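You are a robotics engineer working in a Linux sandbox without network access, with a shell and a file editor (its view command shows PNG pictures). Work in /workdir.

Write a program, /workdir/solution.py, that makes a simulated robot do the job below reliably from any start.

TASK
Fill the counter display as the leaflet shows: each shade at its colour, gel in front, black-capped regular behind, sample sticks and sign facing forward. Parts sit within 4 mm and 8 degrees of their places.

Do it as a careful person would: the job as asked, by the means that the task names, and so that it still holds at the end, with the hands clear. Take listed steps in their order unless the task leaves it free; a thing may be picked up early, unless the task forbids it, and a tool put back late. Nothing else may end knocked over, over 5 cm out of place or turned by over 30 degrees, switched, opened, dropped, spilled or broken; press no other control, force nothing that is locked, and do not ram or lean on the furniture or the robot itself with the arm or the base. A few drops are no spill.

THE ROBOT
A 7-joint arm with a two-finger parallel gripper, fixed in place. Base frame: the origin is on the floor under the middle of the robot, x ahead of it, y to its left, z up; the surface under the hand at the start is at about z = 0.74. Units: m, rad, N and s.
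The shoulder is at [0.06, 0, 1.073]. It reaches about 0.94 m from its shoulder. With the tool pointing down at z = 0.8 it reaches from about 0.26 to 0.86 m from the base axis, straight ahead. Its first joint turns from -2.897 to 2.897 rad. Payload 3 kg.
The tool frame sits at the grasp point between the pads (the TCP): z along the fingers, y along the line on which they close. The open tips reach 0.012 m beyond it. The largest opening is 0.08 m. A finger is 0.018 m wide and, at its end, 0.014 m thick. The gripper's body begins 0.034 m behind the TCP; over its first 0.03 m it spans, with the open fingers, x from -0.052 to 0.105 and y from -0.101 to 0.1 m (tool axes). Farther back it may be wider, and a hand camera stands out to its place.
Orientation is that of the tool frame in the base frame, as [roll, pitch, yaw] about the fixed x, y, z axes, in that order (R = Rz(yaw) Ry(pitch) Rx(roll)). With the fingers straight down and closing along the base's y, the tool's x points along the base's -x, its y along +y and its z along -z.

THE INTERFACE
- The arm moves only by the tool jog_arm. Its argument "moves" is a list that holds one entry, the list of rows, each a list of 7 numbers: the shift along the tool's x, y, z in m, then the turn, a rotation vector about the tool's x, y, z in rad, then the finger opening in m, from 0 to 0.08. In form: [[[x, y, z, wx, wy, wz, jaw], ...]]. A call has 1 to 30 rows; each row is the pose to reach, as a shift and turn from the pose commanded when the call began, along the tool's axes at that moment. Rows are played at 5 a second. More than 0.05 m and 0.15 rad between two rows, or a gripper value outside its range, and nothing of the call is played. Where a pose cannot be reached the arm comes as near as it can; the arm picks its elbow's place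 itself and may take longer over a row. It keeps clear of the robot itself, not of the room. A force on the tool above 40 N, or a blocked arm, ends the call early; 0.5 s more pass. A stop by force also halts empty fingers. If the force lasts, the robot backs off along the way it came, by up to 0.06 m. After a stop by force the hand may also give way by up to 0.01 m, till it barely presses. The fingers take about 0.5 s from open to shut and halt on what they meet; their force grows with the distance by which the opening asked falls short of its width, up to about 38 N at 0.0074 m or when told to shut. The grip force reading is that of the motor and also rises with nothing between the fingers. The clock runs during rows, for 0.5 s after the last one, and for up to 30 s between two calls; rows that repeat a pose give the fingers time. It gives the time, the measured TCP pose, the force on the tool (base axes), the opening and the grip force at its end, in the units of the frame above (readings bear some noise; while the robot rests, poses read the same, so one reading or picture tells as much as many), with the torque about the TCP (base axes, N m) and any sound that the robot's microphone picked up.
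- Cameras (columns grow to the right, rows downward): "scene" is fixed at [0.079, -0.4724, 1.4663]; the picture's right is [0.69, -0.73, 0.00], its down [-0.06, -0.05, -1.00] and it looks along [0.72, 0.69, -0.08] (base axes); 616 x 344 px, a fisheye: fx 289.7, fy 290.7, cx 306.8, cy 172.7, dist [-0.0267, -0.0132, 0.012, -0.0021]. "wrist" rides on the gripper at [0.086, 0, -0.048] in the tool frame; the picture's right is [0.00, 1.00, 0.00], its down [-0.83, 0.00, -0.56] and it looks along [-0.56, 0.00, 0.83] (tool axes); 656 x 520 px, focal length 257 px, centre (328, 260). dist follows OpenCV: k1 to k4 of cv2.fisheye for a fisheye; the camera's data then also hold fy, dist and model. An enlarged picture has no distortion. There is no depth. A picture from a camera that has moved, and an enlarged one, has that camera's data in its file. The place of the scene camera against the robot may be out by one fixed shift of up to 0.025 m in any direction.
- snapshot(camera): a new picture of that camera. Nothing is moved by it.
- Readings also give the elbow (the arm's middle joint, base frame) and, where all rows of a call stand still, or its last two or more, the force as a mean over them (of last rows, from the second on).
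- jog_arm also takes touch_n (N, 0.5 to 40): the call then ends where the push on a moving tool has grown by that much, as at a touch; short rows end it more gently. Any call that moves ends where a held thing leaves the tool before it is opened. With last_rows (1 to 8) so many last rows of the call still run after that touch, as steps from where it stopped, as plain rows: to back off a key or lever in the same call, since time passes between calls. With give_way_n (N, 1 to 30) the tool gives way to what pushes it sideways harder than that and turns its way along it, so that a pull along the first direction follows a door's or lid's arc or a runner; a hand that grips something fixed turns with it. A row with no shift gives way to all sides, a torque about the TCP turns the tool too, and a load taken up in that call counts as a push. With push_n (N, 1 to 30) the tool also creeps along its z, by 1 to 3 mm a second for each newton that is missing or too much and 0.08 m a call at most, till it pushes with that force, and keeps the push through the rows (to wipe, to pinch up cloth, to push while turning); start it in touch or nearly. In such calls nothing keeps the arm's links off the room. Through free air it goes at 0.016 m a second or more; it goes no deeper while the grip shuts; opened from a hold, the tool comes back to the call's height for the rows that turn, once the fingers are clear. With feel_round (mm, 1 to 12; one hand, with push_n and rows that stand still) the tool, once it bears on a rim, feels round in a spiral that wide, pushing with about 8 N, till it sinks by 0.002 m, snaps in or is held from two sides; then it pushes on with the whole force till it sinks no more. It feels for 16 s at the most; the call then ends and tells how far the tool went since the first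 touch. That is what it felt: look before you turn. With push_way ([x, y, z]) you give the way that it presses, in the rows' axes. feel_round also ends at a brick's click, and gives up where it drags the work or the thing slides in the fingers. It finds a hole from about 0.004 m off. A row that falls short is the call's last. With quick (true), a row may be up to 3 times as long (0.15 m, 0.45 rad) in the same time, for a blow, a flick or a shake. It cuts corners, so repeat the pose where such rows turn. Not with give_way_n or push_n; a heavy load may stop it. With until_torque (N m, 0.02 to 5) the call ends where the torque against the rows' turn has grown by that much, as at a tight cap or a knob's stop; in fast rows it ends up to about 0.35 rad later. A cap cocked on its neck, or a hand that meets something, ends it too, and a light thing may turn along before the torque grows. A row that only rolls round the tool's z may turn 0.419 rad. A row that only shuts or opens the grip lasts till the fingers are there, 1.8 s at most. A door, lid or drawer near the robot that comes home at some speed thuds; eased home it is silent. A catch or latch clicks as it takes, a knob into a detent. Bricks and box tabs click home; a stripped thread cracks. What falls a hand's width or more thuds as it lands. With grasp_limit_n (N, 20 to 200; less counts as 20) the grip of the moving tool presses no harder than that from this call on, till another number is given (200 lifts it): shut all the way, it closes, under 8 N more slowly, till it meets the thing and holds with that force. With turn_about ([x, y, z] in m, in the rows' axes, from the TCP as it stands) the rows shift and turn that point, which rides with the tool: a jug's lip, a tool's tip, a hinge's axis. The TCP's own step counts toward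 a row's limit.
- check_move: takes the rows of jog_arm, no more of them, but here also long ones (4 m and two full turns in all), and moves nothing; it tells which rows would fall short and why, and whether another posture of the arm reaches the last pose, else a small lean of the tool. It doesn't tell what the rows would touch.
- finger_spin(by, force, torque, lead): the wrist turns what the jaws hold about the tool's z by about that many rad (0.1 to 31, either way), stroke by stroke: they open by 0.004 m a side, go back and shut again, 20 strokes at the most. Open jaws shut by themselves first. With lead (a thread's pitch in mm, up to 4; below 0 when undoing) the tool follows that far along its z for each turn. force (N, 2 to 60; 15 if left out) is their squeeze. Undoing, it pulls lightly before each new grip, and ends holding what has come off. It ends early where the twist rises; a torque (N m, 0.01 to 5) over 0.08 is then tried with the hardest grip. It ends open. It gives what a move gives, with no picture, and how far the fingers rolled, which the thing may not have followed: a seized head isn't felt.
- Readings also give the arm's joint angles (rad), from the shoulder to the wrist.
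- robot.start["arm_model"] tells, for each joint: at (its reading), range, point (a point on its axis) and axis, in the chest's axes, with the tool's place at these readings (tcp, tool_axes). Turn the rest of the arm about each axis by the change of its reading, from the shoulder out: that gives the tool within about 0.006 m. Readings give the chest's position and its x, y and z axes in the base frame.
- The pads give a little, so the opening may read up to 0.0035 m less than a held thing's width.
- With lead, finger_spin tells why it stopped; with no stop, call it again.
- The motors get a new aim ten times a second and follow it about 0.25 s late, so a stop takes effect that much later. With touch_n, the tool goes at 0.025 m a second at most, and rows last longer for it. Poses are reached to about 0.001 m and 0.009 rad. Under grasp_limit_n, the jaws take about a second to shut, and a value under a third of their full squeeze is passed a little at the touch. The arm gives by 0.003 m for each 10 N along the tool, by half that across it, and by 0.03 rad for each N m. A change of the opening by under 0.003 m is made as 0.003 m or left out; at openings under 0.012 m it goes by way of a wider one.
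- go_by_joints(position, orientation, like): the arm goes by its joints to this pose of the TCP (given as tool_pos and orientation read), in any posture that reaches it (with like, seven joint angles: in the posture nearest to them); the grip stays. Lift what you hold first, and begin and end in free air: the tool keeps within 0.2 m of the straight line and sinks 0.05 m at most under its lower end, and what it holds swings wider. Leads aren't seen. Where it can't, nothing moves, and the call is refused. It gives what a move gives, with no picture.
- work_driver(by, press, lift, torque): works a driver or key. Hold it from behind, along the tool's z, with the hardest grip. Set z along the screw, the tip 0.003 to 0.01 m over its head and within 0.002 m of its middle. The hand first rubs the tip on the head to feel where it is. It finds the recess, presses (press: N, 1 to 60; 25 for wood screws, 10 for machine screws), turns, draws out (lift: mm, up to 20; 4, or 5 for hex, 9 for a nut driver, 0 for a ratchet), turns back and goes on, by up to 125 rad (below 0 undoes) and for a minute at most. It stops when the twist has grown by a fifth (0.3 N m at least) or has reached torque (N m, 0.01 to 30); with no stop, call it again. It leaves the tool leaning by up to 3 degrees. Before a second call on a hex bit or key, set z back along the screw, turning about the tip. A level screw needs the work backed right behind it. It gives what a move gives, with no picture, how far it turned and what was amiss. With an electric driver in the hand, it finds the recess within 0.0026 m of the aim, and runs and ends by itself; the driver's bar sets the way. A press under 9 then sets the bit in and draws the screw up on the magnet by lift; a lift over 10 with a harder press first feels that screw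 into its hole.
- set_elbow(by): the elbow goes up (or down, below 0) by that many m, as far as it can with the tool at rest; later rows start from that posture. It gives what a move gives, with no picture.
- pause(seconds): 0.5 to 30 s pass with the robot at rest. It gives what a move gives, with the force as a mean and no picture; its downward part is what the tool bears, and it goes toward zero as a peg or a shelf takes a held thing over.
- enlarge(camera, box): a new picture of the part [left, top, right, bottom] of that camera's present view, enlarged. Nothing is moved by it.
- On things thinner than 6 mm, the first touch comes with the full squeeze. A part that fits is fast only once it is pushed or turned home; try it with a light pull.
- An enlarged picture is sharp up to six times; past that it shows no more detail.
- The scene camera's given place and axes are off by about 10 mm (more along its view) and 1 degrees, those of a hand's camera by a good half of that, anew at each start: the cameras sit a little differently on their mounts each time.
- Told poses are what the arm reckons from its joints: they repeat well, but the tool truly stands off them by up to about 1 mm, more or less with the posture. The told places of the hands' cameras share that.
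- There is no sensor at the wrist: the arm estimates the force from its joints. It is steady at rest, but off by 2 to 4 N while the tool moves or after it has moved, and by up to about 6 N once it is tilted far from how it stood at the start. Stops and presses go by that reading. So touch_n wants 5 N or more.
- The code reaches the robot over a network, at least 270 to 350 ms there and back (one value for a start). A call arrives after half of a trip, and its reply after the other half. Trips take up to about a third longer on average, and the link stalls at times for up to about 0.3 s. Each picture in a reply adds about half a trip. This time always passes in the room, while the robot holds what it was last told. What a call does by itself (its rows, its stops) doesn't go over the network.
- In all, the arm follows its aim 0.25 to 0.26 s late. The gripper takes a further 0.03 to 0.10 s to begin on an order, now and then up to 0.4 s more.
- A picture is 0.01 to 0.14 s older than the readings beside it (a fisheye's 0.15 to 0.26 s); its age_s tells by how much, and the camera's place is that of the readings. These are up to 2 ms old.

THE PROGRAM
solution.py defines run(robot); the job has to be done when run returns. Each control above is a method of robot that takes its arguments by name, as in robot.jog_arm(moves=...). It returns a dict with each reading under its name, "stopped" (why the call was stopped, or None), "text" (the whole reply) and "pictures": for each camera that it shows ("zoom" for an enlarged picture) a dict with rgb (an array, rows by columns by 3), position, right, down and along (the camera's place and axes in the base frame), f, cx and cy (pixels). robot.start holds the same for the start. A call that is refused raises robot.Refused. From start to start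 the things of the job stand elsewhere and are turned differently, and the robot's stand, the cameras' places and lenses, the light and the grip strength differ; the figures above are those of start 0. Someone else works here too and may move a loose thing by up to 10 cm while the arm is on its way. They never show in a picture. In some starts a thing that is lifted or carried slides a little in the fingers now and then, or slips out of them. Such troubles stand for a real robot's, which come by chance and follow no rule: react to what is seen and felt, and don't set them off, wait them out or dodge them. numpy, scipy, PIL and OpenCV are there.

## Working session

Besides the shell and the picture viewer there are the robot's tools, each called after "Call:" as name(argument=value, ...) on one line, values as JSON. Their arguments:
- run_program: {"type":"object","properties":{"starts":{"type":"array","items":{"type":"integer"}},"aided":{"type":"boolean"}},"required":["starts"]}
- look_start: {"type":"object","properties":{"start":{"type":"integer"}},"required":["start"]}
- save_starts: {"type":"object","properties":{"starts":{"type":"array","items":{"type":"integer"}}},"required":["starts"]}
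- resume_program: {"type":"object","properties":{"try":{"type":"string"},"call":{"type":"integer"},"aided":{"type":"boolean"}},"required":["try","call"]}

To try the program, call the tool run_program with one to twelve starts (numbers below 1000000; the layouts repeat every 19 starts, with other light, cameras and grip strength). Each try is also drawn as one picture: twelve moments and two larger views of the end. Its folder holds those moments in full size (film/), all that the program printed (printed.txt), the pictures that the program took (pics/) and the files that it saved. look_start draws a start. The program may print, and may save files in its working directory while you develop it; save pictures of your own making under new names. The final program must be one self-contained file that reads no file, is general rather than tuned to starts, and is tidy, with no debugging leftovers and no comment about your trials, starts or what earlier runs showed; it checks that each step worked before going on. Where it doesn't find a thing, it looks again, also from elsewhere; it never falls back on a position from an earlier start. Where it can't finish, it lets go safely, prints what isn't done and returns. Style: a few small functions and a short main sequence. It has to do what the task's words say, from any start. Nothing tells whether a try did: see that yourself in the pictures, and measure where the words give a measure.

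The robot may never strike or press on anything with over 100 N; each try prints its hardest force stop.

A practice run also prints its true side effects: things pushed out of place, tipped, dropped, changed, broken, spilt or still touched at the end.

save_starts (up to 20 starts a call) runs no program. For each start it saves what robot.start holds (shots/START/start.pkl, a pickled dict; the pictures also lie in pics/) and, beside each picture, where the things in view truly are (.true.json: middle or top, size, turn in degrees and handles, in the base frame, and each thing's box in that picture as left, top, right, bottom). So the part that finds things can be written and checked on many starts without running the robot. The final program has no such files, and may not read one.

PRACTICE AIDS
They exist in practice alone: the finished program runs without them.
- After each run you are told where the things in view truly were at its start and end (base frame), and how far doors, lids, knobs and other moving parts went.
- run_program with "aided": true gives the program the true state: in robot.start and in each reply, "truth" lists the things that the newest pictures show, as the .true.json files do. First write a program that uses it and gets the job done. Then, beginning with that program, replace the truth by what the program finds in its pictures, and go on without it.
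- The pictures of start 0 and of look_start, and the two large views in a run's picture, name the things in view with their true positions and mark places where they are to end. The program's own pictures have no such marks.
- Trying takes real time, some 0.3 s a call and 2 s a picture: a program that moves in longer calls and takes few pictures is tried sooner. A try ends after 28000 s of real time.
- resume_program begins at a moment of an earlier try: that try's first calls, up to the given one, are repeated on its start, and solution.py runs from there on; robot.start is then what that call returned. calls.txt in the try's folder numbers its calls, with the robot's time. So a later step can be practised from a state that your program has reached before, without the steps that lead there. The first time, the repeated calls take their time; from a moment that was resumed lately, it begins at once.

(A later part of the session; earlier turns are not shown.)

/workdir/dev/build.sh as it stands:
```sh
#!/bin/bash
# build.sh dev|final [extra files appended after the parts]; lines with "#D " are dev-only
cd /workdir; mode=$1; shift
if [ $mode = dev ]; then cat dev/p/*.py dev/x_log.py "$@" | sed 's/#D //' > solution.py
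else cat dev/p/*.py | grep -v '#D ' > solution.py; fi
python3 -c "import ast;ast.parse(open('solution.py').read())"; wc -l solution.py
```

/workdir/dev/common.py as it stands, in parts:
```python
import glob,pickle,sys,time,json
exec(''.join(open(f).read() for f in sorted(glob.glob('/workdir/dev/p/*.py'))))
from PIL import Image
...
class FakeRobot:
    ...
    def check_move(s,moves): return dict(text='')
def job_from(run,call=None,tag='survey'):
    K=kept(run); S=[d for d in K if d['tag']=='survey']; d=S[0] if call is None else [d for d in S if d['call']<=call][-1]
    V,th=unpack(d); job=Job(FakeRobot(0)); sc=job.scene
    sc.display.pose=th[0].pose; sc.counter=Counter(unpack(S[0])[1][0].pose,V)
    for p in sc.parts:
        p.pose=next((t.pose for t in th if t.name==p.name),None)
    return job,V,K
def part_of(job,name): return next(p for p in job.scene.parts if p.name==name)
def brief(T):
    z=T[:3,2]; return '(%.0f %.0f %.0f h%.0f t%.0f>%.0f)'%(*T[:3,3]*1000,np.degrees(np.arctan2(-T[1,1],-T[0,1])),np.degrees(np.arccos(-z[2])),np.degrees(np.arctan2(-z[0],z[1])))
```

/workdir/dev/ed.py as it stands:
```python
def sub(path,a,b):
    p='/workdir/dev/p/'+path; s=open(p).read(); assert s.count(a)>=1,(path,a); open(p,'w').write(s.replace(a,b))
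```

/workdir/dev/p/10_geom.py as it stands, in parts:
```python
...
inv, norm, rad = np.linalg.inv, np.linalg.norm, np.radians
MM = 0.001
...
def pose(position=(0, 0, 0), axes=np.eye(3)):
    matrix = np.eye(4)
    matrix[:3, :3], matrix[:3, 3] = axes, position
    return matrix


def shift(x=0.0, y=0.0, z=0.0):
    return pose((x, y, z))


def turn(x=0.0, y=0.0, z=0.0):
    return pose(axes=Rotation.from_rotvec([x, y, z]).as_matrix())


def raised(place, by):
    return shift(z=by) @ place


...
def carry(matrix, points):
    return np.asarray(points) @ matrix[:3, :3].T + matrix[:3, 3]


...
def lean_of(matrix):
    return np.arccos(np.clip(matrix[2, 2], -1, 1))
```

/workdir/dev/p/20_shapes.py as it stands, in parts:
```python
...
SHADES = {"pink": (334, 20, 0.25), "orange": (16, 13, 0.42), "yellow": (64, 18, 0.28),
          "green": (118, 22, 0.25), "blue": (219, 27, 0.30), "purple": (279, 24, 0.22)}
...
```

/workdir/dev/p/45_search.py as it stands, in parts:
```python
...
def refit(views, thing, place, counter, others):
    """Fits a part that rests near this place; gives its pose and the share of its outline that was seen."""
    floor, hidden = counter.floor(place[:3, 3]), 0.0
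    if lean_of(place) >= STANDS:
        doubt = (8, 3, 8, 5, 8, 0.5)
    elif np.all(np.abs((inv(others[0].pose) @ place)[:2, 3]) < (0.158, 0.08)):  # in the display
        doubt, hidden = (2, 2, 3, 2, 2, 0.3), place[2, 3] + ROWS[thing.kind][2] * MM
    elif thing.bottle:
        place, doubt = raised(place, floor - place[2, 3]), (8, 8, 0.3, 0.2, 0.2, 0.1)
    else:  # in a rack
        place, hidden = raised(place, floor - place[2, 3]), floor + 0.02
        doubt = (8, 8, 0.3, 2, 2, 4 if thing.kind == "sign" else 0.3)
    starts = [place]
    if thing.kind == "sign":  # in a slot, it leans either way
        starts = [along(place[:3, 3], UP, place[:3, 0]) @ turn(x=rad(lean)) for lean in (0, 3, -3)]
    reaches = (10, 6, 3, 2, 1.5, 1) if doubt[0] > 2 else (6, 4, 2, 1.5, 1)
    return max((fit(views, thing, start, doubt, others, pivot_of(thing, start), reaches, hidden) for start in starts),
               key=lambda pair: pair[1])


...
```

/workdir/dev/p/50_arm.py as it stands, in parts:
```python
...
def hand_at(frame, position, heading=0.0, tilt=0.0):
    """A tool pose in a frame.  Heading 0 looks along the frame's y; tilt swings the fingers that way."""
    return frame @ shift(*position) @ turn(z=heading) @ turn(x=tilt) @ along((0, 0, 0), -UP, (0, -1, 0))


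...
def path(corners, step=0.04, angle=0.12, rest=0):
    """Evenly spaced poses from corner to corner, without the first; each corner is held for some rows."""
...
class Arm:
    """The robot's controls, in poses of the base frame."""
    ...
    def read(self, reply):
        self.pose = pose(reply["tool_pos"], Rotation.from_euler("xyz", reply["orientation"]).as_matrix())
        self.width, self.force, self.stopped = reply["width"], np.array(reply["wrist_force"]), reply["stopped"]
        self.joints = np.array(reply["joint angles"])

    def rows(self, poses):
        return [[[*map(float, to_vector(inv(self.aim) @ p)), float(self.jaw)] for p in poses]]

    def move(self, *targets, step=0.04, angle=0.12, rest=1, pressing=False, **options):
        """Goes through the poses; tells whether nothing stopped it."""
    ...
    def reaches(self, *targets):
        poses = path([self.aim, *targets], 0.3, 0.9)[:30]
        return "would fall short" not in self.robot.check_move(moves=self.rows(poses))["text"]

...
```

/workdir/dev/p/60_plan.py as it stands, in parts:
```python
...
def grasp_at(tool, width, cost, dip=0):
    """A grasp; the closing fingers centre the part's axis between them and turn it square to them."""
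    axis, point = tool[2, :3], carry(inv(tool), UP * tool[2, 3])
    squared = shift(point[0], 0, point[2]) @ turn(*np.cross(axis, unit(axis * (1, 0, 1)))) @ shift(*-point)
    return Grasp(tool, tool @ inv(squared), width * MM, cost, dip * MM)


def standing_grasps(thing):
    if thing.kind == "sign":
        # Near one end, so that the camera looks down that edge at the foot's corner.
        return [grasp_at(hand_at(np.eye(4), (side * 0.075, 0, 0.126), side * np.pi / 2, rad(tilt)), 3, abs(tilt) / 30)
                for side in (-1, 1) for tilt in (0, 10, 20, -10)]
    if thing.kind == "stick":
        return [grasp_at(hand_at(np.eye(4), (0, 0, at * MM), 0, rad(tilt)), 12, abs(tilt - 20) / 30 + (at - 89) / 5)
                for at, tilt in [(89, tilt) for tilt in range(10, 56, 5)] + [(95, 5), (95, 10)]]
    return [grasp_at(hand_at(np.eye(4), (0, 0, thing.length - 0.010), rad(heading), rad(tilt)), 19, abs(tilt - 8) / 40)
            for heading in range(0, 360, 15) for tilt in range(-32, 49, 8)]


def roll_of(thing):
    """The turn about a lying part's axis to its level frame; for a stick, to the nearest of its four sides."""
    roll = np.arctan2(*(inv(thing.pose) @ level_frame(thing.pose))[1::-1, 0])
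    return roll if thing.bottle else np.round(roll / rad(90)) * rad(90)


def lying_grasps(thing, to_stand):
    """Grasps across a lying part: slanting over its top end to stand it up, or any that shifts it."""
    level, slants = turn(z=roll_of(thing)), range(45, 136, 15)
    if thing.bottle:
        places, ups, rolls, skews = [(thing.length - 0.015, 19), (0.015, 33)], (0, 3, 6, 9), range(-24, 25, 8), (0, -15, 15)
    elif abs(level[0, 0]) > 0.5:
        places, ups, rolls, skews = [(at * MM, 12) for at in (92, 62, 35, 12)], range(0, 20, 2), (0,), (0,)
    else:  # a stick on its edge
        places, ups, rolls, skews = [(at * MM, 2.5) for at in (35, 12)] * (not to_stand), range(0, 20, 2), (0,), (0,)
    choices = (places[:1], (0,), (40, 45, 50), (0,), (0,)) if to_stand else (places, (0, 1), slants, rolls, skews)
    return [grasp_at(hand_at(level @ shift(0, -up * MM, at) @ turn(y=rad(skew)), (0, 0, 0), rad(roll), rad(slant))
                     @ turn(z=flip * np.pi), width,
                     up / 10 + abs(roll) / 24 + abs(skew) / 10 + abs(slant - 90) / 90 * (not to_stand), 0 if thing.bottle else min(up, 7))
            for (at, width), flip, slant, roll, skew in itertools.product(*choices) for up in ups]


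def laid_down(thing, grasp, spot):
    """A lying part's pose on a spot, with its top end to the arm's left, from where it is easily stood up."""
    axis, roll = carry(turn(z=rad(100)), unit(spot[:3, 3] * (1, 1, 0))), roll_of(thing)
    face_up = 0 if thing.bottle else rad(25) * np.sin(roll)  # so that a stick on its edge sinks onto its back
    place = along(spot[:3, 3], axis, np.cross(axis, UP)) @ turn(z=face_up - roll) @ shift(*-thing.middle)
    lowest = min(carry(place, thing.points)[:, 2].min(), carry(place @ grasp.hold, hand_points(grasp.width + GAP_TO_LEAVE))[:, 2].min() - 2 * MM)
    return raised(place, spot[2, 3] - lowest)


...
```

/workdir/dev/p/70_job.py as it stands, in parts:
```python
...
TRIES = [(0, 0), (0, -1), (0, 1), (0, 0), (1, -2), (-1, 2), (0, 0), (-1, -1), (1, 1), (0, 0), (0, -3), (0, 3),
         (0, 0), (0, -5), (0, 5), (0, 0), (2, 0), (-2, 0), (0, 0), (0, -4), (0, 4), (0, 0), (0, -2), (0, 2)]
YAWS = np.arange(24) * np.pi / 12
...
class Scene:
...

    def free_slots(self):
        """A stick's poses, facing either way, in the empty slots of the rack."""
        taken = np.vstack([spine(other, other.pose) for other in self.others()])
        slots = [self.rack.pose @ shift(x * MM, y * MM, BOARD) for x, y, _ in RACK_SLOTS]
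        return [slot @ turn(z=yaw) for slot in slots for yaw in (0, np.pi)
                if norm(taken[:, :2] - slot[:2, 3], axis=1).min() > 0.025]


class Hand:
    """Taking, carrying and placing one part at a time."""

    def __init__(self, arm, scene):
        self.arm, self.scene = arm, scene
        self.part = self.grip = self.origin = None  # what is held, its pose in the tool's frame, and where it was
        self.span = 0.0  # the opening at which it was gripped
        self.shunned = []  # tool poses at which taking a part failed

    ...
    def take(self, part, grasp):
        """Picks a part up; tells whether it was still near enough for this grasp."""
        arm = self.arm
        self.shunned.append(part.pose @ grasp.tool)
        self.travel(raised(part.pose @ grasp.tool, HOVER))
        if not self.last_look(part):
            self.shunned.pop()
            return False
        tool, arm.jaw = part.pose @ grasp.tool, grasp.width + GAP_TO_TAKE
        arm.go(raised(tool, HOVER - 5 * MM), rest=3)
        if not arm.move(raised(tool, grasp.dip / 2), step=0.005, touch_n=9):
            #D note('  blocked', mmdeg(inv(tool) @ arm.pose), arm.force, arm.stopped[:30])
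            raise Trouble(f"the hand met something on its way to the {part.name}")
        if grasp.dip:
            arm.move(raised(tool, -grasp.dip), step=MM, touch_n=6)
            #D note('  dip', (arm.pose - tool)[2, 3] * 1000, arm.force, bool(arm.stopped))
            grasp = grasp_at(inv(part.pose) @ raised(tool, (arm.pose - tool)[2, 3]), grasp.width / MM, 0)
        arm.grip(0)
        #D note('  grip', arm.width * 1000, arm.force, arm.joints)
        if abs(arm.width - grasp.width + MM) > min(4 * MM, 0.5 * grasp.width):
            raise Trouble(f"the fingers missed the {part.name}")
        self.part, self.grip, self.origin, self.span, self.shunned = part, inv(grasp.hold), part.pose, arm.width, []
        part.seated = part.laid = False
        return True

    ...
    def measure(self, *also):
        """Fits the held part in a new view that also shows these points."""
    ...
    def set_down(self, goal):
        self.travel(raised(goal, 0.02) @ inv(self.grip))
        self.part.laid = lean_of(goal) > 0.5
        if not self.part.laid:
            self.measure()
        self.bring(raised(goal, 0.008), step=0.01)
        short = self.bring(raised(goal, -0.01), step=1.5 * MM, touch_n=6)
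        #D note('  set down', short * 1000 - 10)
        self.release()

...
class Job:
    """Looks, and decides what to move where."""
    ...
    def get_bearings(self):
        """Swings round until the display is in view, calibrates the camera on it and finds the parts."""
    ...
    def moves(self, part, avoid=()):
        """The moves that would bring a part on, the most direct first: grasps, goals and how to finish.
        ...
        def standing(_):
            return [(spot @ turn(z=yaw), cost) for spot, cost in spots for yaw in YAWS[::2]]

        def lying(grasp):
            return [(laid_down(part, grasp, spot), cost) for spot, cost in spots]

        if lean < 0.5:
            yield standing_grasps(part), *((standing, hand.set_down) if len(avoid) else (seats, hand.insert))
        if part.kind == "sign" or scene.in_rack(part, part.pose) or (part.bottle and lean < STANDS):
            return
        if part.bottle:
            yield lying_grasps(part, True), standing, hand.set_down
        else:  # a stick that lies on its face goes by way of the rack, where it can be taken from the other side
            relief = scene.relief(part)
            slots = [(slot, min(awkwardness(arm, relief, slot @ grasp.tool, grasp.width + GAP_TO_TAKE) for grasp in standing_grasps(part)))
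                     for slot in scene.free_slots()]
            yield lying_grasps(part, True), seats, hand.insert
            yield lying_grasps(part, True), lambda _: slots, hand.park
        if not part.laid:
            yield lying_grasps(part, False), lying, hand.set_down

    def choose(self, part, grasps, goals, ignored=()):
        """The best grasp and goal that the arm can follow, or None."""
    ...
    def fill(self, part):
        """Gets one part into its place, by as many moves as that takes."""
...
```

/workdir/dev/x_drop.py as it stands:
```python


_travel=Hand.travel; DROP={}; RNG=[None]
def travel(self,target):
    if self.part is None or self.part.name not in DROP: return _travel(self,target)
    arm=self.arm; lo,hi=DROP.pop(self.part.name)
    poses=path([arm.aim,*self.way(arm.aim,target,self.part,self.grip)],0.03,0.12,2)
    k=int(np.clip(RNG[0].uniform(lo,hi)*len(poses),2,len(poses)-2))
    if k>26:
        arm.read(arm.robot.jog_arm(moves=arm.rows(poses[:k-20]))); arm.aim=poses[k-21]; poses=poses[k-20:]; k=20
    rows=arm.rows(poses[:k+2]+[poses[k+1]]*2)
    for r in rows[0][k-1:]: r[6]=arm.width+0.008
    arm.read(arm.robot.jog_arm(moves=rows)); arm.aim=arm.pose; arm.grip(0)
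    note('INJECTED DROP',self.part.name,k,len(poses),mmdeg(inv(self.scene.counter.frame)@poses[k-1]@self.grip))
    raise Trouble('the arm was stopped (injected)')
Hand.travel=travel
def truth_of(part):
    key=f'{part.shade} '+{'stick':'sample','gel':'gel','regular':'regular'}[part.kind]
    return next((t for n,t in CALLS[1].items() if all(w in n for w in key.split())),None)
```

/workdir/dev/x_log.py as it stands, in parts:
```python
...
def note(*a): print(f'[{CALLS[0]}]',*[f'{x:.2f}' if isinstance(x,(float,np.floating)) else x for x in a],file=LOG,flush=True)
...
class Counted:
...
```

View /workdir/dev/m.png

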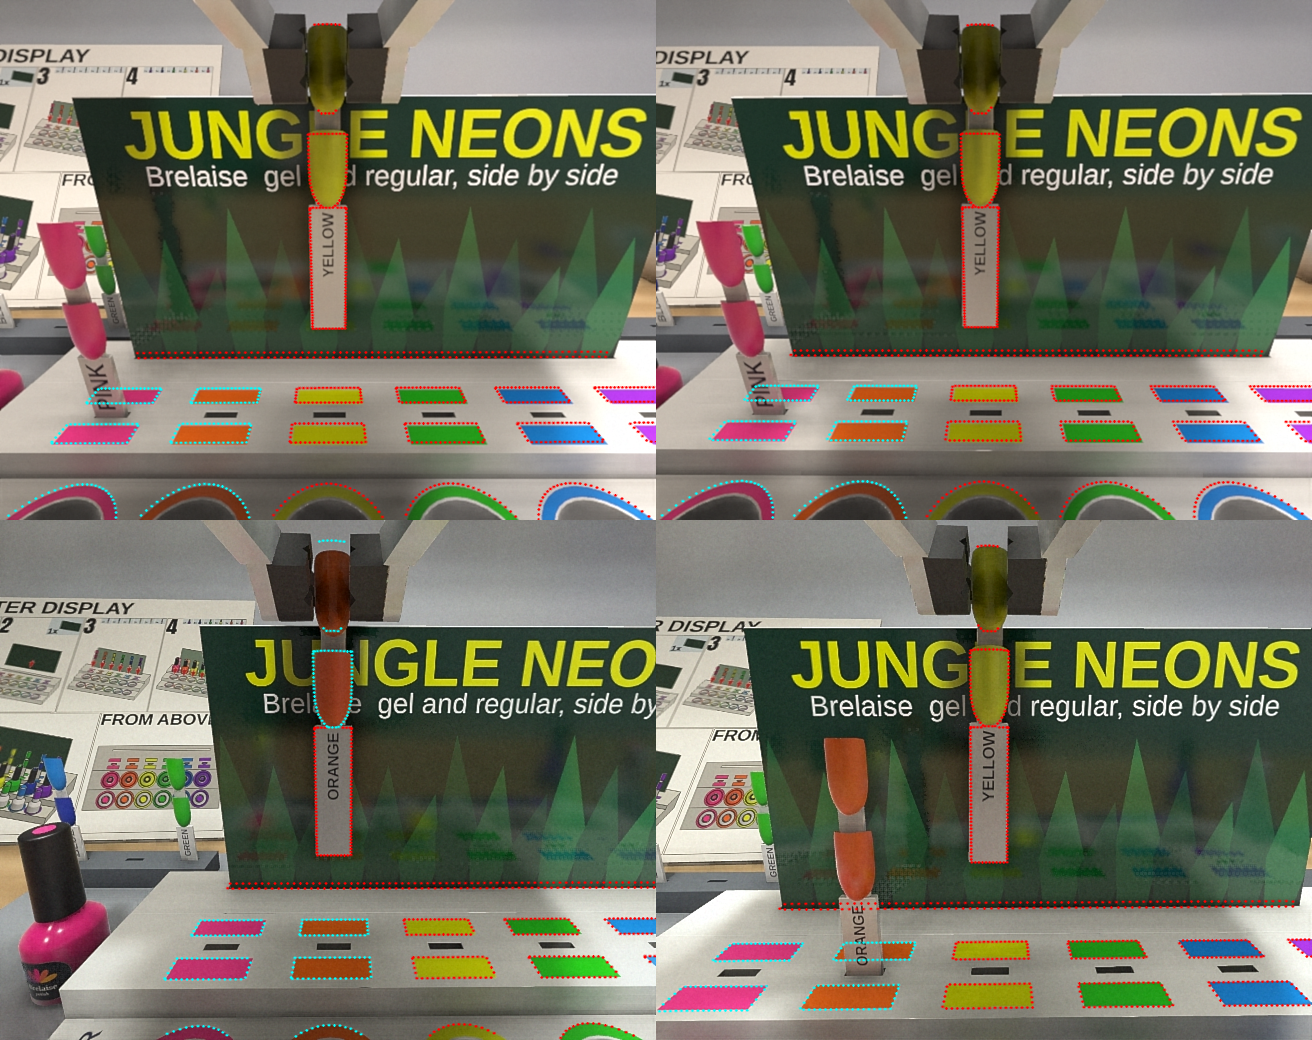

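```bash
cd /workdir/dev; cat > /tmp/e16.py <<'E'
exec(open('/workdir/dev/ed.py').read())
J='70_job.py'; P='60_plan.py'
s=open('/workdir/dev/p/'+J).read()
a=s.index('    def free_slots(self'); b=s.index('class Hand')
s=s[:a].rstrip('\n')+'\n\n\n'+s[b:]
a=s.index('        else:  # a stick that lies on its face'); b=s.index('        if not part.laid:\n            yield')
s=s[:a]+'''        else:
            yield lying_grasps(part, True), *((toppling, hand.set_down) if np.cos(roll_of(part)) < -0.5 else (seats, hand.insert))
'''+s[b:]
open('/workdir/dev/p/'+J,'w').write(s)
sub(J,'''        def lying(grasp):''','''        def toppling(_):
            """A stick that lay on its face is left leaning over backward, to sink onto its back."""
            return [(place @ shift(y=-0.05) @ turn(x=rad(-10)), cost) for place, cost in standing(_)]

        def lying(grasp):''')
sub(J,'''        self.part.laid = lean_of(goal) > 0.5
        if not self.part.laid:
            self.measure()
''','''        self.part.laid, self.part.seen = lean_of(goal) > 0.5, self.part.bottle  # a stick has to be found again
        if self.part.bottle and not self.part.laid:
            self.measure()
''')
sub(J,'''         (0, 0), (0, -5), (0, 5), (0, 0), (2, 0), (-2, 0), (0, 0), (0, -4), (0, 4), (0, 0), (0, -2), (0, 2)]''',
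'''         (0, 0), (0, -5), (0, 5), (0, 0), (2, 0), (-2, 0), (0, 0), (0, -7), (0, 7), (0, 0), (0, -4), (0, 4),
         (0, 0), (0, -9), (0, 9), (0, 0), (0, -2), (0, 2)]''')
sub(J,'raised(tool, grasp.dip / 2)','raised(tool, grasp.dip / 4)')
sub(P,'''for tilt in range(10, 56, 5)] + [(95, 5), (95, 10)]]''','''for tilt in range(10, 56, 5)] + [(95, 10)]]''')
s=open('/workdir/dev/p/'+P).read()
a=s.index('def lying_grasps'); b=s.index('def laid_down')
s=s[:a]+'''def lying_grasps(thing, to_stand):
    """Grasps across a lying part: slanting over its top end to stand it up, or any that shifts it."""
    level, dips = turn(z=roll_of(thing)), not thing.bottle and abs(thing.pose[2, 2]) < 0.5
    ups, rolls, skews = range(0, 20 if dips else 11, 2), (0,), (0,)
    if thing.bottle:
        places, ups, rolls, skews = [(thing.length - 0.015, 19), (0.015, 33)], (0, 3, 6, 9), range(-24, 25, 8), (0, -15, 15)
    elif abs(level[0, 0]) > 0.5:
        places = [(at * MM, 12) for at in (92, 62, 35, 12)]
    else:  # a stick on its edge
        places = [(at * MM, 2.5) for at in (35, 12) if not to_stand]
    choices = (places[:1], (0,), (40, 45, 50), (0,), (0,)) if to_stand else (places, (0, 1), range(45, 136, 15), rolls, skews)
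    grasps = []
    for (at, width), flip, slant, roll, skew, up in itertools.product(*choices, ups):
        tool = hand_at(level @ shift(0, -up * MM, at) @ turn(y=rad(skew)), (0, 0, 0), rad(roll), rad(slant)) @ turn(z=flip * np.pi)
        cost = up / 10 + abs(roll) / 24 + abs(skew) / 10 + (0 if to_stand else abs(slant - 90) / 90)
        grasps.append(grasp_at(tool, width, cost, dips * min(up, 12)))
    return grasps


'''+s[b:]
open('/workdir/dev/p/'+P,'w').write(s)
sub('45_search.py','''        doubt = (8, 3, 8, 5, 8, 0.5)
''','''        doubt = (8, 3, 8, 5, 8, 0.5) if thing.bottle or len(views) > 1 else (8, 1, 8, 0.2, 8, 0.5)
''')
sub('50_arm.py','''        return "would fall short" not in self.robot.check_move(moves=self.rows(poses))["text"]''','''        verdict = self.robot.check_move(moves=self.rows(poses))["text"]
        #D if "would fall short" in verdict: note('  short:', len(poses), verdict[:330].replace('\\n', ' '), self.joints)
        return "would fall short" not in verdict''')
E
python3 /tmp/e16.py; cat > x_drop2.py <<'E'
def run(robot):
    RNG[0]=np.random.default_rng(int(abs(robot.start['tool_pos'][1])*1e5)+2)
    for s in SHADES: DROP[s+' stick']=(0.15,0.95)
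    t=time.process_time(); job=Job(Counted(robot)); sc=job.scene
    if not job.get_bearings(): return
    for part in sc.parts[:7]:
        job.fill(part); note('RESULT',part.name,part.seated)
    note('end cpu',time.process_time()-t)
E
./build.sh dev dev/x_drop.py dev/x_drop2.py; sed -n '/def moves/,/def choose/p' p/70_job.py; python3 - <<'E'
exec(open('/workdir/dev/common.py').read())
for r,call,n in (('014_start45',524,'green stick'),('014_start43',488,'blue stick'),('014_start40',809,'blue stick'),('014_start40',809,'purple stick'),('014_start45',165,'orange stick')):
    job,V,K=job_from(r,call); sc=job.scene; sc.rack.pose=sc.counter.frame; F=inv(sc.rack.pose); p=part_of(job,n); out='NONE'
    for k,(g,goals,fin) in enumerate(job.moves(p)):
        plan=job.choose(p,g,goals)
        if plan: out='%d %s take %s leave %s'%(k,goals.__name__,brief(F@p.pose@plan[0].tool),brief(F@plan[1]@plan[0].hold)); break
    L=F@p.pose; print(r,n,(carry(L,p.middle)*1000).round(),'lean %.0f az %.0f up %.1f'%(np.degrees(lean_of(L)),np.degrees(np.arctan2(L[1,2],L[0,2])),-L[2,1]),out)
E
```

```text
1390 solution.py
    def moves(self, part, avoid=()):
        """The moves that would bring a part on, the most direct first: grasps, goals and how to finish.

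        With points to avoid, a standing part is only set aside.
        """
        arm, scene, hand = self.arm, self.scene, self.hand
        spots, ahead, lean = scene.spots(arm.shoulder, avoid), scene.display.pose[:3, 1], lean_of(part.pose)

        def seats(grasp):
            goals = [scene.seat(part) @ turn(z=yaw) for yaw in (YAWS if part.bottle else [0])]
            return [(goal, part.bottle * (1 + (goal @ grasp.hold)[:3, 0] @ ahead)) for goal in goals]

        def standing(_):
            return [(spot @ turn(z=yaw), cost) for spot, cost in spots for yaw in YAWS[::2]]

        def toppling(_):
            """A stick that lay on its face is left leaning over backward, to sink onto its back."""
            return [(place @ shift(y=-0.05) @ turn(x=rad(-10)), cost) for place, cost in standing(_)]

        def lying(grasp):
            return [(laid_down(part, grasp, spot), cost) for spot, cost in spots]

        if lean < 0.5:
            yield standing_grasps(part), *((standing, hand.set_down) if len(avoid) else (seats, hand.insert))
        if part.kind == "sign" or scene.in_rack(part, part.pose) or (part.bottle and lean < STANDS):
            return
        if part.bottle:
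            yield lying_grasps(part, True), standing, hand.set_down
        else:
            yield lying_grasps(part, True), *((toppling, hand.set_down) if np.cos(roll_of(part)) < -0.5 else (seats, hand.insert))
        if not part.laid:
            yield lying_grasps(part, False), lying, hand.set_down

    def choose(self, part, grasps, goals, ignored=()):
014_start45 green stick [ 279. -238.    3.] lean 90 az 150 up -1.0 0 toppling take (243 -217 17 h60 t40>-120) leave (270 -222 87 h30 t60>30)
014_start43 blue stick [ 241. -200.    4.] lean 90 az 152 up -1.0 0 toppling take (204 -180 20 h62 t50>-118) leave (222 -200 87 h90 t50>90)
014_start40 blue stick [ 361. -240.    3.] lean 90 az 144 up -1.0 0 toppling take (327 -215 22 h54 t40>-126) leave (312 -226 87 h30 t60>30)
014_start40 purple stick [186.   3.  11.] lean 90 az -90 up -1.0 NONE
014_start45 orange stick [-75. -15.  50.] lean 88 az -4 up -1.0 NONE
```

Call:
run_program(starts=[46,47,49])

```text
start 46: the program ran to its end; ended at 1328 s after 470 calls; force stops 0; side effects: none; picture: runs/015_start46/film.png
truly, at the start (base frame, m): stepped counter display middle [0.541, 0.413, 0.774], turned -45.0 degrees; pink gel tester middle [0.686, 0.269, 0.787], turned -45.0 degrees; pink regular tester middle [0.442, 0.605, 0.79], turned -45.0 degrees; pink sample stick middle [0.803, 0.353, 0.798], turned -45.0 degrees; orange gel tester middle [0.759, 0.133, 0.779], turned 27.0 degrees; orange regular tester middle [0.351, 0.603, 0.79], turned -11.0 degrees; orange sample stick middle [0.48, 0.675, 0.798], turned -45.0 degrees; yellow gel tester middle [0.38, 0.537, 0.787], turned -162.0 degrees; yellow regular tester middle [0.703, 0.087, 0.782], turned 142.0 degrees; yellow sample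 stick middle [0.833, 0.322, 0.798], turned -45.0 degrees; green gel tester middle [0.397, 0.649, 0.787], turned -79.0 degrees; green regular tester middle [0.841, 0.178, 0.754], turned 61.0 degrees; green sample stick middle [0.511, 0.645, 0.798], turned -45.0 degrees; blue gel tester middle [0.324, 0.412, 0.779], turned 110.0 degrees; blue regular tester middle [0.766, 0.289, 0.79], turned 88.0 degrees; blue sample stick middle [0.45, 0.706, 0.798], turned -45.0 degrees
truly, at the end (base frame, m): stepped counter display middle [0.541, 0.413, 0.774], turned -45.0 degrees; pink gel tester middle [0.686, 0.269, 0.787], turned -45.0 degrees; pink regular tester middle [0.442, 0.605, 0.79], turned -45.0 degrees; pink sample stick middle [0.483, 0.512, 0.834], turned -45.0 degrees; orange gel tester middle [0.759, 0.133, 0.779], turned 27.0 degrees; orange regular tester middle [0.352, 0.603, 0.79], turned -11.0 degrees; orange sample stick middle [0.527, 0.497, 0.843], turned -44.0 degrees; yellow gel tester middle [0.38, 0.537, 0.787], turned -162.0 degrees; yellow regular tester middle [0.173, 0.498, 0.782], turned 142.0 degrees; yellow sample stick middle [0.549, 0.453, 0.834], turned -45.0 degrees; green gel tester middle [0.397, 0.649, 0.787], turned -79.0 degrees; green sample stick middle [0.444, 0.559, 0.75], turned 135.0 degrees; blue gel tester middle [0.324, 0.412, 0.779], turned 110.0 degrees; blue regular tester middle [0.766, 0.289, 0.79], turned 88.0 degrees; blue sample stick middle [0.564, 0.317, 0.772], turned 41.0 degrees; purple gel tester middle [0.293, 0.559, 0.787], turned 52.0 degrees
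pink stick: the arm was stopped (injected)
orange stick: the arm was stopped (injected)
yellow stick: the arm was stopped (injected)
green stick: the arm was stopped (injected)
blue stick: the arm was stopped (injected)
purple stick: the arm was stopped (injected)

start 47: the program ran to its end; ended at 631 s after 355 calls; force stops 0; side effects: none; picture: runs/015_start47/film.png
truly, at the start (base frame, m): stepped counter display middle [0.625, -0.09, 0.774], turned -90.0 degrees; pink gel tester middle [0.411, -0.296, 0.779], turned -126.0 degrees; pink regular tester middle [0.69, 0.115, 0.79], turned -90.0 degrees; pink sample stick middle [0.767, -0.318, 0.798], turned -90.0 degrees; orange gel tester middle [0.625, -0.358, 0.787], turned -124.0 degrees; orange regular tester middle [0.626, 0.197, 0.79], turned 15.0 degrees; orange sample stick middle [0.767, 0.138, 0.798], turned -90.0 degrees; yellow gel tester middle [0.56, 0.115, 0.787], turned -124.0 degrees; yellow regular tester middle [0.508, -0.439, 0.782], turned -64.0 degrees; yellow sample stick middle [0.767, -0.361, 0.798], turned -90.0 degrees; green gel tester middle [0.742, 0.279, 0.756], turned 178.0 degrees; green regular tester middle [0.693, -0.423, 0.782], turned -167.0 degrees; green sample stick middle [0.767, 0.095, 0.798], turned -90.0 degrees; blue gel tester middle [0.625, 0.115, 0.787], turned -107.0 degrees; blue regular tester middle [0.69, -0.295, 0.79], turned -73.0 degrees; blue sample stick middle [0.767, 0.181, 0.798], turned -90.0 degrees
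truly, at the end (base frame, m): stepped counter display middle [0.624, -0.09, 0.774], turned -90.0 degrees; pink gel tester middle [0.411, -0.296, 0.779], turned -126.0 degrees; pink regular tester middle [0.69, 0.115, 0.79], turned -90.0 degrees; pink sample stick middle [0.382, -0.487, 0.742], turned -43.0 degrees; orange gel tester middle [0.625, -0.358, 0.787], turned -124.0 degrees; orange regular tester middle [0.626, 0.197, 0.79], turned 15.0 degrees; orange sample stick middle [0.614, -0.015, 0.794], turned 90.0 degrees; yellow gel tester middle [0.56, 0.115, 0.787], turned -124.0 degrees; yellow regular tester middle [0.508, -0.439, 0.782], turned -64.0 degrees; yellow sample stick middle [0.716, -0.363, 0.758], turned -89.0 degrees; green gel tester middle [0.742, 0.279, 0.756], turned 178.0 degrees; green regular tester middle [0.422, 0.229, 0.782], turned 12.0 degrees; blue gel tester middle [0.625, 0.115, 0.787], turned -107.0 degrees; blue sample stick middle [0.766, 0.181, 0.798], turned -90.0 degrees; purple gel tester middle [0.559, 0.279, 0.756], turned 2.0 degrees; purple regular tester middle [0.384, -0.371, 0.782], turned -76.0 degrees
pink stick: the arm was stopped (injected)
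orange stick: the arm was stopped (injected)
yellow stick: the arm was stopped (injected)

start 49: the program ran to its end; ended at 1659 s after 613 calls; force stops 0; side effects: none; picture: runs/015_start49/film.png
truly, at the start (base frame, m): stepped counter display middle [0.611, 0.343, 0.774], turned -45.0 degrees; pink gel tester middle [0.716, 0.169, 0.787], turned 144.0 degrees; pink regular tester middle [0.513, 0.534, 0.79], turned -45.0 degrees; pink sample stick middle [0.873, 0.282, 0.798], turned -45.0 degrees; orange gel tester middle [0.801, 0.153, 0.787], turned -79.0 degrees; orange regular tester middle [0.422, 0.532, 0.79], turned -11.0 degrees; orange sample stick middle [0.551, 0.605, 0.798], turned -45.0 degrees; yellow gel tester middle [0.377, 0.308, 0.779], turned -142.0 degrees; yellow regular tester middle [0.781, 0.028, 0.782], turned -104.0 degrees; yellow sample stick middle [0.904, 0.252, 0.798], turned -45.0 degrees; green gel tester middle [0.468, 0.578, 0.787], turned -79.0 degrees; green regular tester middle [0.907, 0.14, 0.782], turned 11.0 degrees; green sample stick middle [0.581, 0.574, 0.798], turned -45.0 degrees; blue gel tester middle [0.467, 0.488, 0.787], turned -62.0 degrees; blue regular tester middle [0.803, 0.244, 0.79], turned -28.0 degrees; blue sample stick middle [0.52, 0.635, 0.798], turned -45.0 degrees
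truly, at the end (base frame, m): stepped counter display middle [0.611, 0.343, 0.774], turned -45.0 degrees; pink gel tester middle [0.545, 0.054, 0.756], turned 157.0 degrees; pink regular tester middle [0.513, 0.534, 0.79], turned -45.0 degrees; pink sample stick middle [0.795, 0.201, 0.75], turned -45.0 degrees; orange gel tester middle [0.242, 0.427, 0.779], turned 11.0 degrees; orange regular tester middle [0.422, 0.532, 0.79], turned -11.0 degrees; orange sample stick middle [0.456, 0.431, 0.754], turned 29.0 degrees; yellow gel tester middle [0.377, 0.308, 0.779], turned -142.0 degrees; yellow regular tester middle [0.781, 0.028, 0.782], turned -104.0 degrees; yellow sample stick middle [0.616, 0.379, 0.834], turned -45.0 degrees; green gel tester middle [0.468, 0.578, 0.787], turned -79.0 degrees; green regular tester middle [0.907, 0.14, 0.782], turned 11.0 degrees; green sample stick middle [0.454, 0.442, 0.75], turned 136.0 degrees; blue gel tester middle [0.467, 0.488, 0.787], turned -62.0 degrees; blue regular tester middle [0.803, 0.244, 0.79], turned -28.0 degrees; blue sample stick middle [0.682, 0.32, 0.834], turned -45.0 degrees
pink stick: the arm was stopped (injected)
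orange stick: the arm was stopped (injected)
yellow stick: the arm was stopped (injected)
green stick: the arm was stopped (injected)
blue stick: the arm was stopped (injected)
purple stick: the arm was stopped (injected)
purple stick: the fingers missed the purple stick
purple stick: the fingers missed the purple stick
purple stick: the arm was stopped (stopped in row 4: the held thing left the tool; the commanded pose is now the measured one)
purple stick: the fingers missed the purple stick
```

```bash
cd /workdir/dev; cat > flow.sh <<'E'
#!/bin/bash
for d in /workdir/runs/$1*/; do echo "== $(basename $d) $(tail -1 $d/log.txt)"
grep "INJ\|TROUBLE\|GIVE\|RESULT\|make room\|blocked\|  !\|seat .* False\|seat sign" $d/log.txt | grep -v "injected\|! jog_arm stopped in row [0-9]*: the held" | awk '/seat sign True/{if(n++>1)next} {print}' | cut -c1-${W:-100}; echo "tries $(grep -c 'try end' $d/log.txt) short $(grep -c 'short:' $d/log.txt)"; done
E
chmod +x flow.sh; ./flow.sh 015_; grep -h "short:" ../runs/015_*/log.txt | cut -c1-420 | awk 'NR%7==1' | head -8
```

```text
== 015_start46 [470] end cpu 418.91
[43]   seat sign True 0.99 [-0.32  3.94 -0.88] [-2.57 -0.14 -0.02]
[43] RESULT sign True
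[52] INJECTED DROP pink stick 20 23 [-109.83   32.66  104.08    0.11    0.12    0.02]
[77]   seat sign True 0.84 [ 0.08  2.93 -0.05] [-3.76 -0.13 -0.01]
[77] RESULT pink stick True
[85] INJECTED DROP orange stick 24 28 [-66.01  32.54 103.93   0.02   0.02   0.05]
[116] GIVE UP orange stick
[116] RESULT orange stick False
[124] INJECTED DROP yellow stick 20 32 [ 65.61   1.53 104.16   0.99  -0.11   0.01]
[190] make room ['yellow regular', 'purple regular', 'orange gel']
[220] RESULT yellow stick True
[228] INJECTED DROP green stick 8 29 [-185.05   89.28  104.2     3.27   -0.1    -0.03]
[255] GIVE UP green stick
[255] RESULT green stick False
[263] INJECTED DROP blue stick 25 34 [ 66.    -0.23 104.17  -0.14   0.11   0.11]
[288] GIVE UP (unseen) blue stick
[288] RESULT blue stick False
[296] INJECTED DROP purple stick 17 25 [110.08  -0.08 101.24  -0.05  -0.01   0.  ]
[470] RESULT purple stick True
tries 10 short 10
== 015_start47 [355] end cpu 115.33
[37]   seat sign True 0.97 [ 0.07 -0.82 -0.48] [ 1.36 -0.06  0.02]
[37] RESULT sign True
[45] INJECTED DROP pink stick 12 34 [228.16   4.61 104.3    2.97  -0.03   0.05]
[70]   seat sign True 0.78 [ 0.36 -1.39 -0.16] [ 0.47 -0.14 -0.06]
[71] make room ['purple regular', 'orange gel', 'yellow regular']
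[132] GIVE UP pink stick
[132] RESULT pink stick False
[140] INJECTED DROP orange stick 18 28 [-92.91   1.03 104.03   0.67   0.04  -0.03]
[165] GIVE UP orange stick
[165] RESULT orange stick False
[173] INJECTED DROP yellow stick 5 32 [270.89 144.86 100.62   3.95   0.25   0.25]
[199] make room ['blue regular', 'green regular', 'orange gel']
[212] make room ['green regular', 'orange gel', 'pink gel']
[297] GIVE UP yellow stick
[297] RESULT yellow stick False
[313] GIVE UP green stick
[313] RESULT green stick False
[337] GIVE UP blue stick
[337] RESULT blue stick False
[355] GIVE UP purple stick
[355] RESULT purple stick False
tries 1 short 85
== 015_start49 [613] end cpu 808.43
[51]   seat sign True 0.97 [-0.71 -3.    0.36] [ 4.08  0.04 -0.02]
[51] RESULT sign True
[59] INJECTED DROP pink stick 8 34 [228.29  88.58 113.81   3.12  -0.     0.04]
[84]   seat sign True 0.71 [-0.74 -3.53 -0.  ] [3.33 0.02 0.09]
[85] make room ['orange gel', 'pink gel', 'purple regular']
[170] GIVE UP pink stick
[170] RESULT pink stick False
[178] INJECTED DROP orange stick 15 28 [-174.17    3.01  114.6     1.97    0.02    0.08]
[203] GIVE UP (unseen) orange stick
[203] RESULT orange stick False
[213] INJECTED DROP yellow stick 21 32 [ 36.73   1.15 112.1    0.76   0.01   0.02]
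[278] make room ['purple regular', 'pink gel', 'yellow regular']
[342] RESULT yellow stick True
[350] INJECTED DROP green stick 14 29 [-155.68    4.53  104.38    2.93    0.12    0.18]
[375] GIVE UP green stick
[375] RESULT green stick False
[383] INJECTED DROP blue stick 6 34 [-270.83  144.58  116.19    3.28    0.09    0.01]
[435] RESULT blue stick True
[443] INJECTED DROP purple stick 12 25 [184.9    6.6  104.61   4.26   0.04   0.03]
[477] TROUBLE the fingers missed the purple stick
[502] make room ['pink gel', 'yellow regular', 'blue regular']
[521] TROUBLE the fingers missed the purple stick
[546] make room ['pink gel', 'yellow regular', 'blue regular']
[553] TROUBLE the arm was stopped (stopped in row 4: the held thing left the tool; the commanded pos
[587] TROUBLE the fingers missed the purple stick
[613] GIVE UP purple stick
[613] RESULT purple stick False
tries 6 short 36
[111]   short: 20 would fall short: row 5, 6, 7, 12, 13, 14, 15, 16, 17, 18, 19, 20 (row 5: joint 7 at its end (1 is at the shoulder); short by 0.004 m and 1.518 rad; another posture of the arm reaches the last pose) [ 1.09  0.47 -0.48  1.64  0.04  0.98  1.06]
[151]   short: 8 would fall short: row 5, 6, 7, 8 (row 5: the arm would meet the robot's body; short by 0.006 m and 0.89 rad; no clear posture reaches the last pose from here; it does with the tool turned by [0.14, 0.07, 0.209] rad about the base axes) [ 1.16  0.49 -0.58  1.64  0.1   0.98  1.01]
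[80]   short: 11 would fall short: row 9, 10, 11 (row 9: joint 2, 7 at its end (1 is at the shoulder); short by 0.031 m and 1.449 rad; another posture of the arm reaches the last pose) [ 0.28  0.27 -0.5   1.93 -0.06  0.87  1.04]
[236]   short: 14 would fall short: row 11, 12, 13, 14 (row 11: joint 2, 7 at its end (1 is at the shoulder); short by 0.079 m and 1.676 rad; another posture of the arm reaches the last pose) [ 0.35  0.11  0.19  2.54  0.09  0.63 -2.68]
[250]   short: 13 would fall short: row 9, 10, 11, 12, 13 (row 9: joint 7 at its end (1 is at the shoulder); short by 0.026 m and 1.92 rad; another posture of the arm reaches the last pose) [ 0.35  0.11  0.19  2.54  0.09  0.63 -2.68]
[264]   short: 13 would fall short: row 9, 10, 11, 12, 13 (row 9: joint 7 at its end (1 is at the shoulder); short by 0.029 m and 1.885 rad; another posture of the arm reaches the last pose) [ 0.35  0.11  0.19  2.54  0.09  0.63 -2.68]
[278]   short: 13 would fall short: row 9, 10, 11, 12, 13 (row 9: joint 7 at its end (1 is at the shoulder); short by 0.033 m and 1.937 rad; another posture of the arm reaches the last pose) [ 0.35  0.11  0.19  2.54  0.09  0.63 -2.68]
[292]   short: 13 would fall short: row 9, 10, 11, 12, 13 (row 9: joint 7 at its end (1 is at the shoulder); short by 0.028 m and 1.92 rad; another posture of the arm reaches the last pose) [ 0.35  0.11  0.19  2.54  0.09  0.63 -2.68]
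```

```bash
cd /workdir; awk -F'[][]' '($2>=70 && $2<=135) || $2>=297' runs/015_start47/log.txt | grep -v "display\|found\|seat \|look\|held" | awk '{k=$2" "$3; if ($2=="short:") {if(ns++%6) next} else if ($0 ~ / take \(/ && k==last) {if (nt++%6) next}; if($2!="short:") last=k; print}' | sed 's/would fall short: //; s/(1 is at the shoulder)//' | cut -c1-260 | head -50; grep "stage\|try end" runs/015_start4[679]/log.txt | grep -B1 -A0 "(0, 17" | cut -c14-140
```

```text
[70] pink stick 2.23 take (214 -46 23 h-19 t6>161) leave (376 -244 20 h-130 t25>140)
[71] make room ['purple regular', 'orange gel', 'yellow regular']
[71] purple regular 0.88 take (235 -78 82 h-0 t8>-0) leave (-320 -200 74 h180 t8>180)
[72]   short: 11 row 8, 9, 10, 11 (row 8: joint 2, 7 at its end ; short by 0.03 m and 1.082 rad; another posture of the arm reaches the last pose) [ 0.28  0.27 -0.5   1.93 -0.06  0.87  1.04]
[73] purple regular 0.88 take (235 -78 82 h15 t8>14) leave (-320 -200 74 h165 t8>165)
[89]   grip 17.70 [1.2 1.9 0.7] [-0.21  0.52 -0.36  2.14  0.58  0.45 -1.02]
[93]   set down 0.85
[95] pink stick 2.63 take (214 -46 23 h-19 t6>161) leave (416 -245 20 h-132 t25>138)
[101]   dip -1.45 [1.1 0.1 2. ] True
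[102]   grip 1.00 [ 0.8 -0.1  1.7] [-0.07  0.78 -0.46  1.87  0.49  0.71 -0.47]
[106]   set down -1.13
[110] unwind [ 0.91 -0.42 -1.03  2.32 -0.41  1.09  0.12]
[111]    to [-0.16 -0.21 -0.03  2.34 -0.01  1.01 -0.19] [-0.   -0.22  0.08  0.09 -0.22 -0.03]
[132] GIVE UP pink stick
[132] RESULT pink stick False
[132] orange stick 1.86 take (-228 140 97 h-0 t23>0) leave (-66 32 133 h-0 t20>0)
[297] GIVE UP yellow stick
[297] RESULT yellow stick False
[297] green stick 0.93 take (-185 140 97 h0 t14>-0) leave (22 32 133 h-0 t10>0)
[298]   short: 13 row 10, 11, 12, 13 (row 10: joint 7 at its end ; short by 0.063 m and 1.92 rad; another posture of the arm reaches the last pose) [ 0.35  0.11  0.19  2.54  0.09  0.63 -2.68]
[299] green stick 1.08 take (-185 140 97 h0 t24>-0) leave (22 32 133 h-0 t20>0)
[308]   short: 13 row 10, 11, 12, 13 (row 10: joint 7 at its end ; short by 0.063 m and 1.92 rad; another posture of the arm reaches the last pose) [ 0.35  0.11  0.19  2.54  0.09  0.63 -2.68]
[311] green stick 7.03 take (-185 140 97 h0 t49>-0) leave (22 32 133 h-0 t45>-0)
[313] GIVE UP green stick
[313] RESULT green stick False
[313] blue stick 0.93 take (-271 139 97 h-0 t14>1) leave (66 32 133 h-0 t10>0)
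[317]   short: 7 row 5, 6, 7 (row 5: joint 7 at its end ; short by 0.026 m and 1.676 rad; another posture of the arm reaches the last pose) [ 0.35  0.11  0.19  2.54  0.09  0.63 -2.68]
[324]   short: 15 row 6, 7, 8, 9, 10, 11, 12, 13, 14, 15 (row 6: joint 7 at its end ; short by 0.018 m and 1.484 rad; another posture of the arm reaches the last pose) [ 0.35  0.11  0.19  2.54  0.09  0.63 -2.68]
[325] blue stick 4.27 take (-271 139 97 h-0 t54>0) leave (66 32 133 h-0 t50>-0)
[330]   short: 14 row 10, 11, 12, 13, 14 (row 10: joint 7 at its end ; short by 0.046 m and 1.71 rad; another posture of the arm reaches the last pose) [ 0.35  0.11  0.19  2.54  0.09  0.63 -2.68]
[337]   short: 8 row 6, 7, 8 (row 6: joint 7 at its end ; short by 0.016 m and 1.326 rad; another posture of the arm reaches the last pose) [ 0.35  0.11  0.19  2.54  0.09  0.63 -2.68]
[337] GIVE UP blue stick
[337] RESULT blue stick False
[337] purple stick 0.82 take (185 140 97 h0 t24>-0) leave (110 32 133 h-0 t20>0)
[339] purple stick 1.13 take (185 140 97 h0 t14>-0) leave (110 32 133 h-0 t10>0)
[346]   short: 14 row 11, 12, 13, 14 (row 11: joint 7 at its end ; short by 0.027 m and 2.269 rad; another posture of the arm reaches the last pose) [ 0.35  0.11  0.19  2.54  0.09  0.63 -2.68]
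[351] purple stick 1.13 take (185 140 97 h0 t14>-0) leave (110 32 133 h-0 t10>0)
[355]   short: 9 row 6, 7, 8, 9 (row 6: joint 7 at its end ; short by 0.037 m and 1.937 rad; another posture of the arm reaches the last pose) [ 0.35  0.11  0.19  2.54  0.09  0.63 -2.68]
[355] GIVE UP purple stick
[355] RESULT purple stick False
[355] end cpu 115.33
t46/log.txt:[37]   stage (3, 16, 0.5) [-0.61 -0.77  0.61 -0.07  0.33  0.37] [-1.5 -0.5  1. ] None
t46/log.txt:[38]   stage (0, 17, 0) [ 1.75 -0.42  0.14  0.1  -0.2   0.4 ] [ 1.6 -3.6  1.9] None

t47/log.txt:[31]   stage (3, 16, 0.5) [-0.98  0.11  0.44 -0.18  0.45  0.01] [ 2.2 -1.  -0.2] None
t47/log.txt:[32]   stage (0, 17, 0) [ 1.14  0.04  0.59 -0.18  0.03  0.06] [ 1.3 -4.3  0.5] None

t49/log.txt:[45]   stage (3, 16, 0.5) [ 1.16 -0.11  1.94  0.11 -0.35  0.05] [ 2.3 -0.2  2.5] None
t49/log.txt:[46]   stage (0, 17, 0) [-2.11  0.79  1.49 -0.06  0.36  0.16] [0.2 1.3 3. ] None
```

```bash
cd /workdir/dev; cat > x2.py <<'E'
def run(robot):
    arm=Arm(robot); S=arm.aim
    arm.move(S@turn(z=0.9)); S=arm.aim; print(arm.joints)
    for name,wrap in (('wrapped',1),('unwrapped',0)):
        rows=[[0,0,0,0,0,(-a+np.pi)%(2*np.pi)-np.pi if wrap else -a,0.08] for a in np.arange(0.8,4.1,0.8)]
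        print(name,robot.check_move(moves=[rows])['text'][:200])
    P=path([S,S@turn(z=-3.0)@turn(y=0.5)],0.04,0.12); print(len(P))
    R=np.array(arm.rows(P[:30])[0]); print(norm(np.diff(R[:,3:6],axis=0),axis=1).max())
    try: r=robot.jog_arm(moves=arm.rows(P[:30])); print('mixed',r['stopped'],r['joint angles'])
    except robot.Refused as e: print('refused',str(e)[:200])
    rows=[[0,0,0,0,0,(a+np.pi)%(2*np.pi)-np.pi,0.08] for a in np.arange(1,31)*0.115]
    try: r=robot.jog_arm(moves=[rows]); print('jog wrapped',r['stopped'],r['joint angles'])
    except robot.Refused as e: print('refused',str(e)[:200])
E
./build.sh dev dev/x2.py
```

```text
1376 solution.py
```

Call:
run_program(starts=[0], aided=true)

```text
start 0: the program ran to its end; ended at 17 s after 5 calls; force stops 0; side effects: none; picture: runs/016_start0/film.png
truly, at the start (base frame, m): stepped counter display middle [0.541, 0.413, 0.774], turned -45.0 degrees; pink gel tester middle [0.54, 0.128, 0.779], turned 71.0 degrees; pink regular tester middle [0.442, 0.605, 0.79], turned -45.0 degrees; pink sample stick middle [0.803, 0.353, 0.798], turned -45.0 degrees; orange gel tester middle [0.624, 0.144, 0.779], turned 80.0 degrees; orange regular tester middle [0.281, 0.678, 0.756], turned -133.0 degrees; orange sample stick middle [0.48, 0.675, 0.798], turned -45.0 degrees; yellow gel tester middle [0.318, 0.392, 0.779], turned -21.0 degrees; yellow regular tester middle [0.721, 0.101, 0.782], turned -115.0 degrees; yellow sample stick middle [0.833, 0.322, 0.798], turned -45.0 degrees; green gel tester middle [0.385, 0.672, 0.787], turned -132.0 degrees; green regular tester middle [0.776, 0.27, 0.79], turned -62.0 degrees; green sample stick middle [0.511, 0.645, 0.798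], turned -45.0 degrees; blue gel tester middle [0.396, 0.559, 0.787], turned -62.0 degrees; blue regular tester middle [0.722, 0.326, 0.79], turned -131.0 degrees; blue sample stick middle [0.45, 0.706, 0.798], turned -45.0 degrees
truly, at the end (base frame, m): stepped counter display middle [0.541, 0.413, 0.774], turned -45.0 degrees; pink gel tester middle [0.54, 0.128, 0.779], turned 71.0 degrees; pink regular tester middle [0.442, 0.605, 0.79], turned -45.0 degrees; pink sample stick middle [0.803, 0.353, 0.798], turned -45.0 degrees; orange gel tester middle [0.624, 0.144, 0.779], turned 80.0 degrees; orange regular tester middle [0.281, 0.678, 0.756], turned -133.0 degrees; yellow gel tester middle [0.318, 0.392, 0.779], turned -21.0 degrees; yellow regular tester middle [0.721, 0.101, 0.782], turned -115.0 degrees; yellow sample stick middle [0.833, 0.322, 0.798], turned -45.0 degrees; green gel tester middle [0.385, 0.672, 0.787], turned -132.0 degrees; green regular tester middle [0.776, 0.27, 0.79], turned -62.0 degrees; green sample stick middle [0.511, 0.645, 0.798], turned -45.0 degrees; blue gel tester middle [0.396, 0.559, 0.787], turned -62.0 degrees; blue regular tester middle [0.722, 0.326, 0.79], turned -131.0 degrees; blue sample stick middle [0.45, 0.706, 0.798], turned -45.0 degrees; purple gel tester middle [0.305, 0.557, 0.787], turned -28.0 degrees
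[ 0.96 -0.05  0.04  2.16  0.    1.04  1.91]
wrapped would fall short: row 4, 5 (row 4: the arm would meet the robot's body; short by 0.0 m and 2.409 rad; another posture of the arm reaches the last pose)
unwrapped every row is in reach
30
0.1060930094658473
mixed None [0.974, 0.113, 0.183, 1.939, -0.419, 1.421, -0.805]
jog wrapped None [2.454, 0.785, -1.578, 1.951, 0.314, 1.377, 2.072]
```

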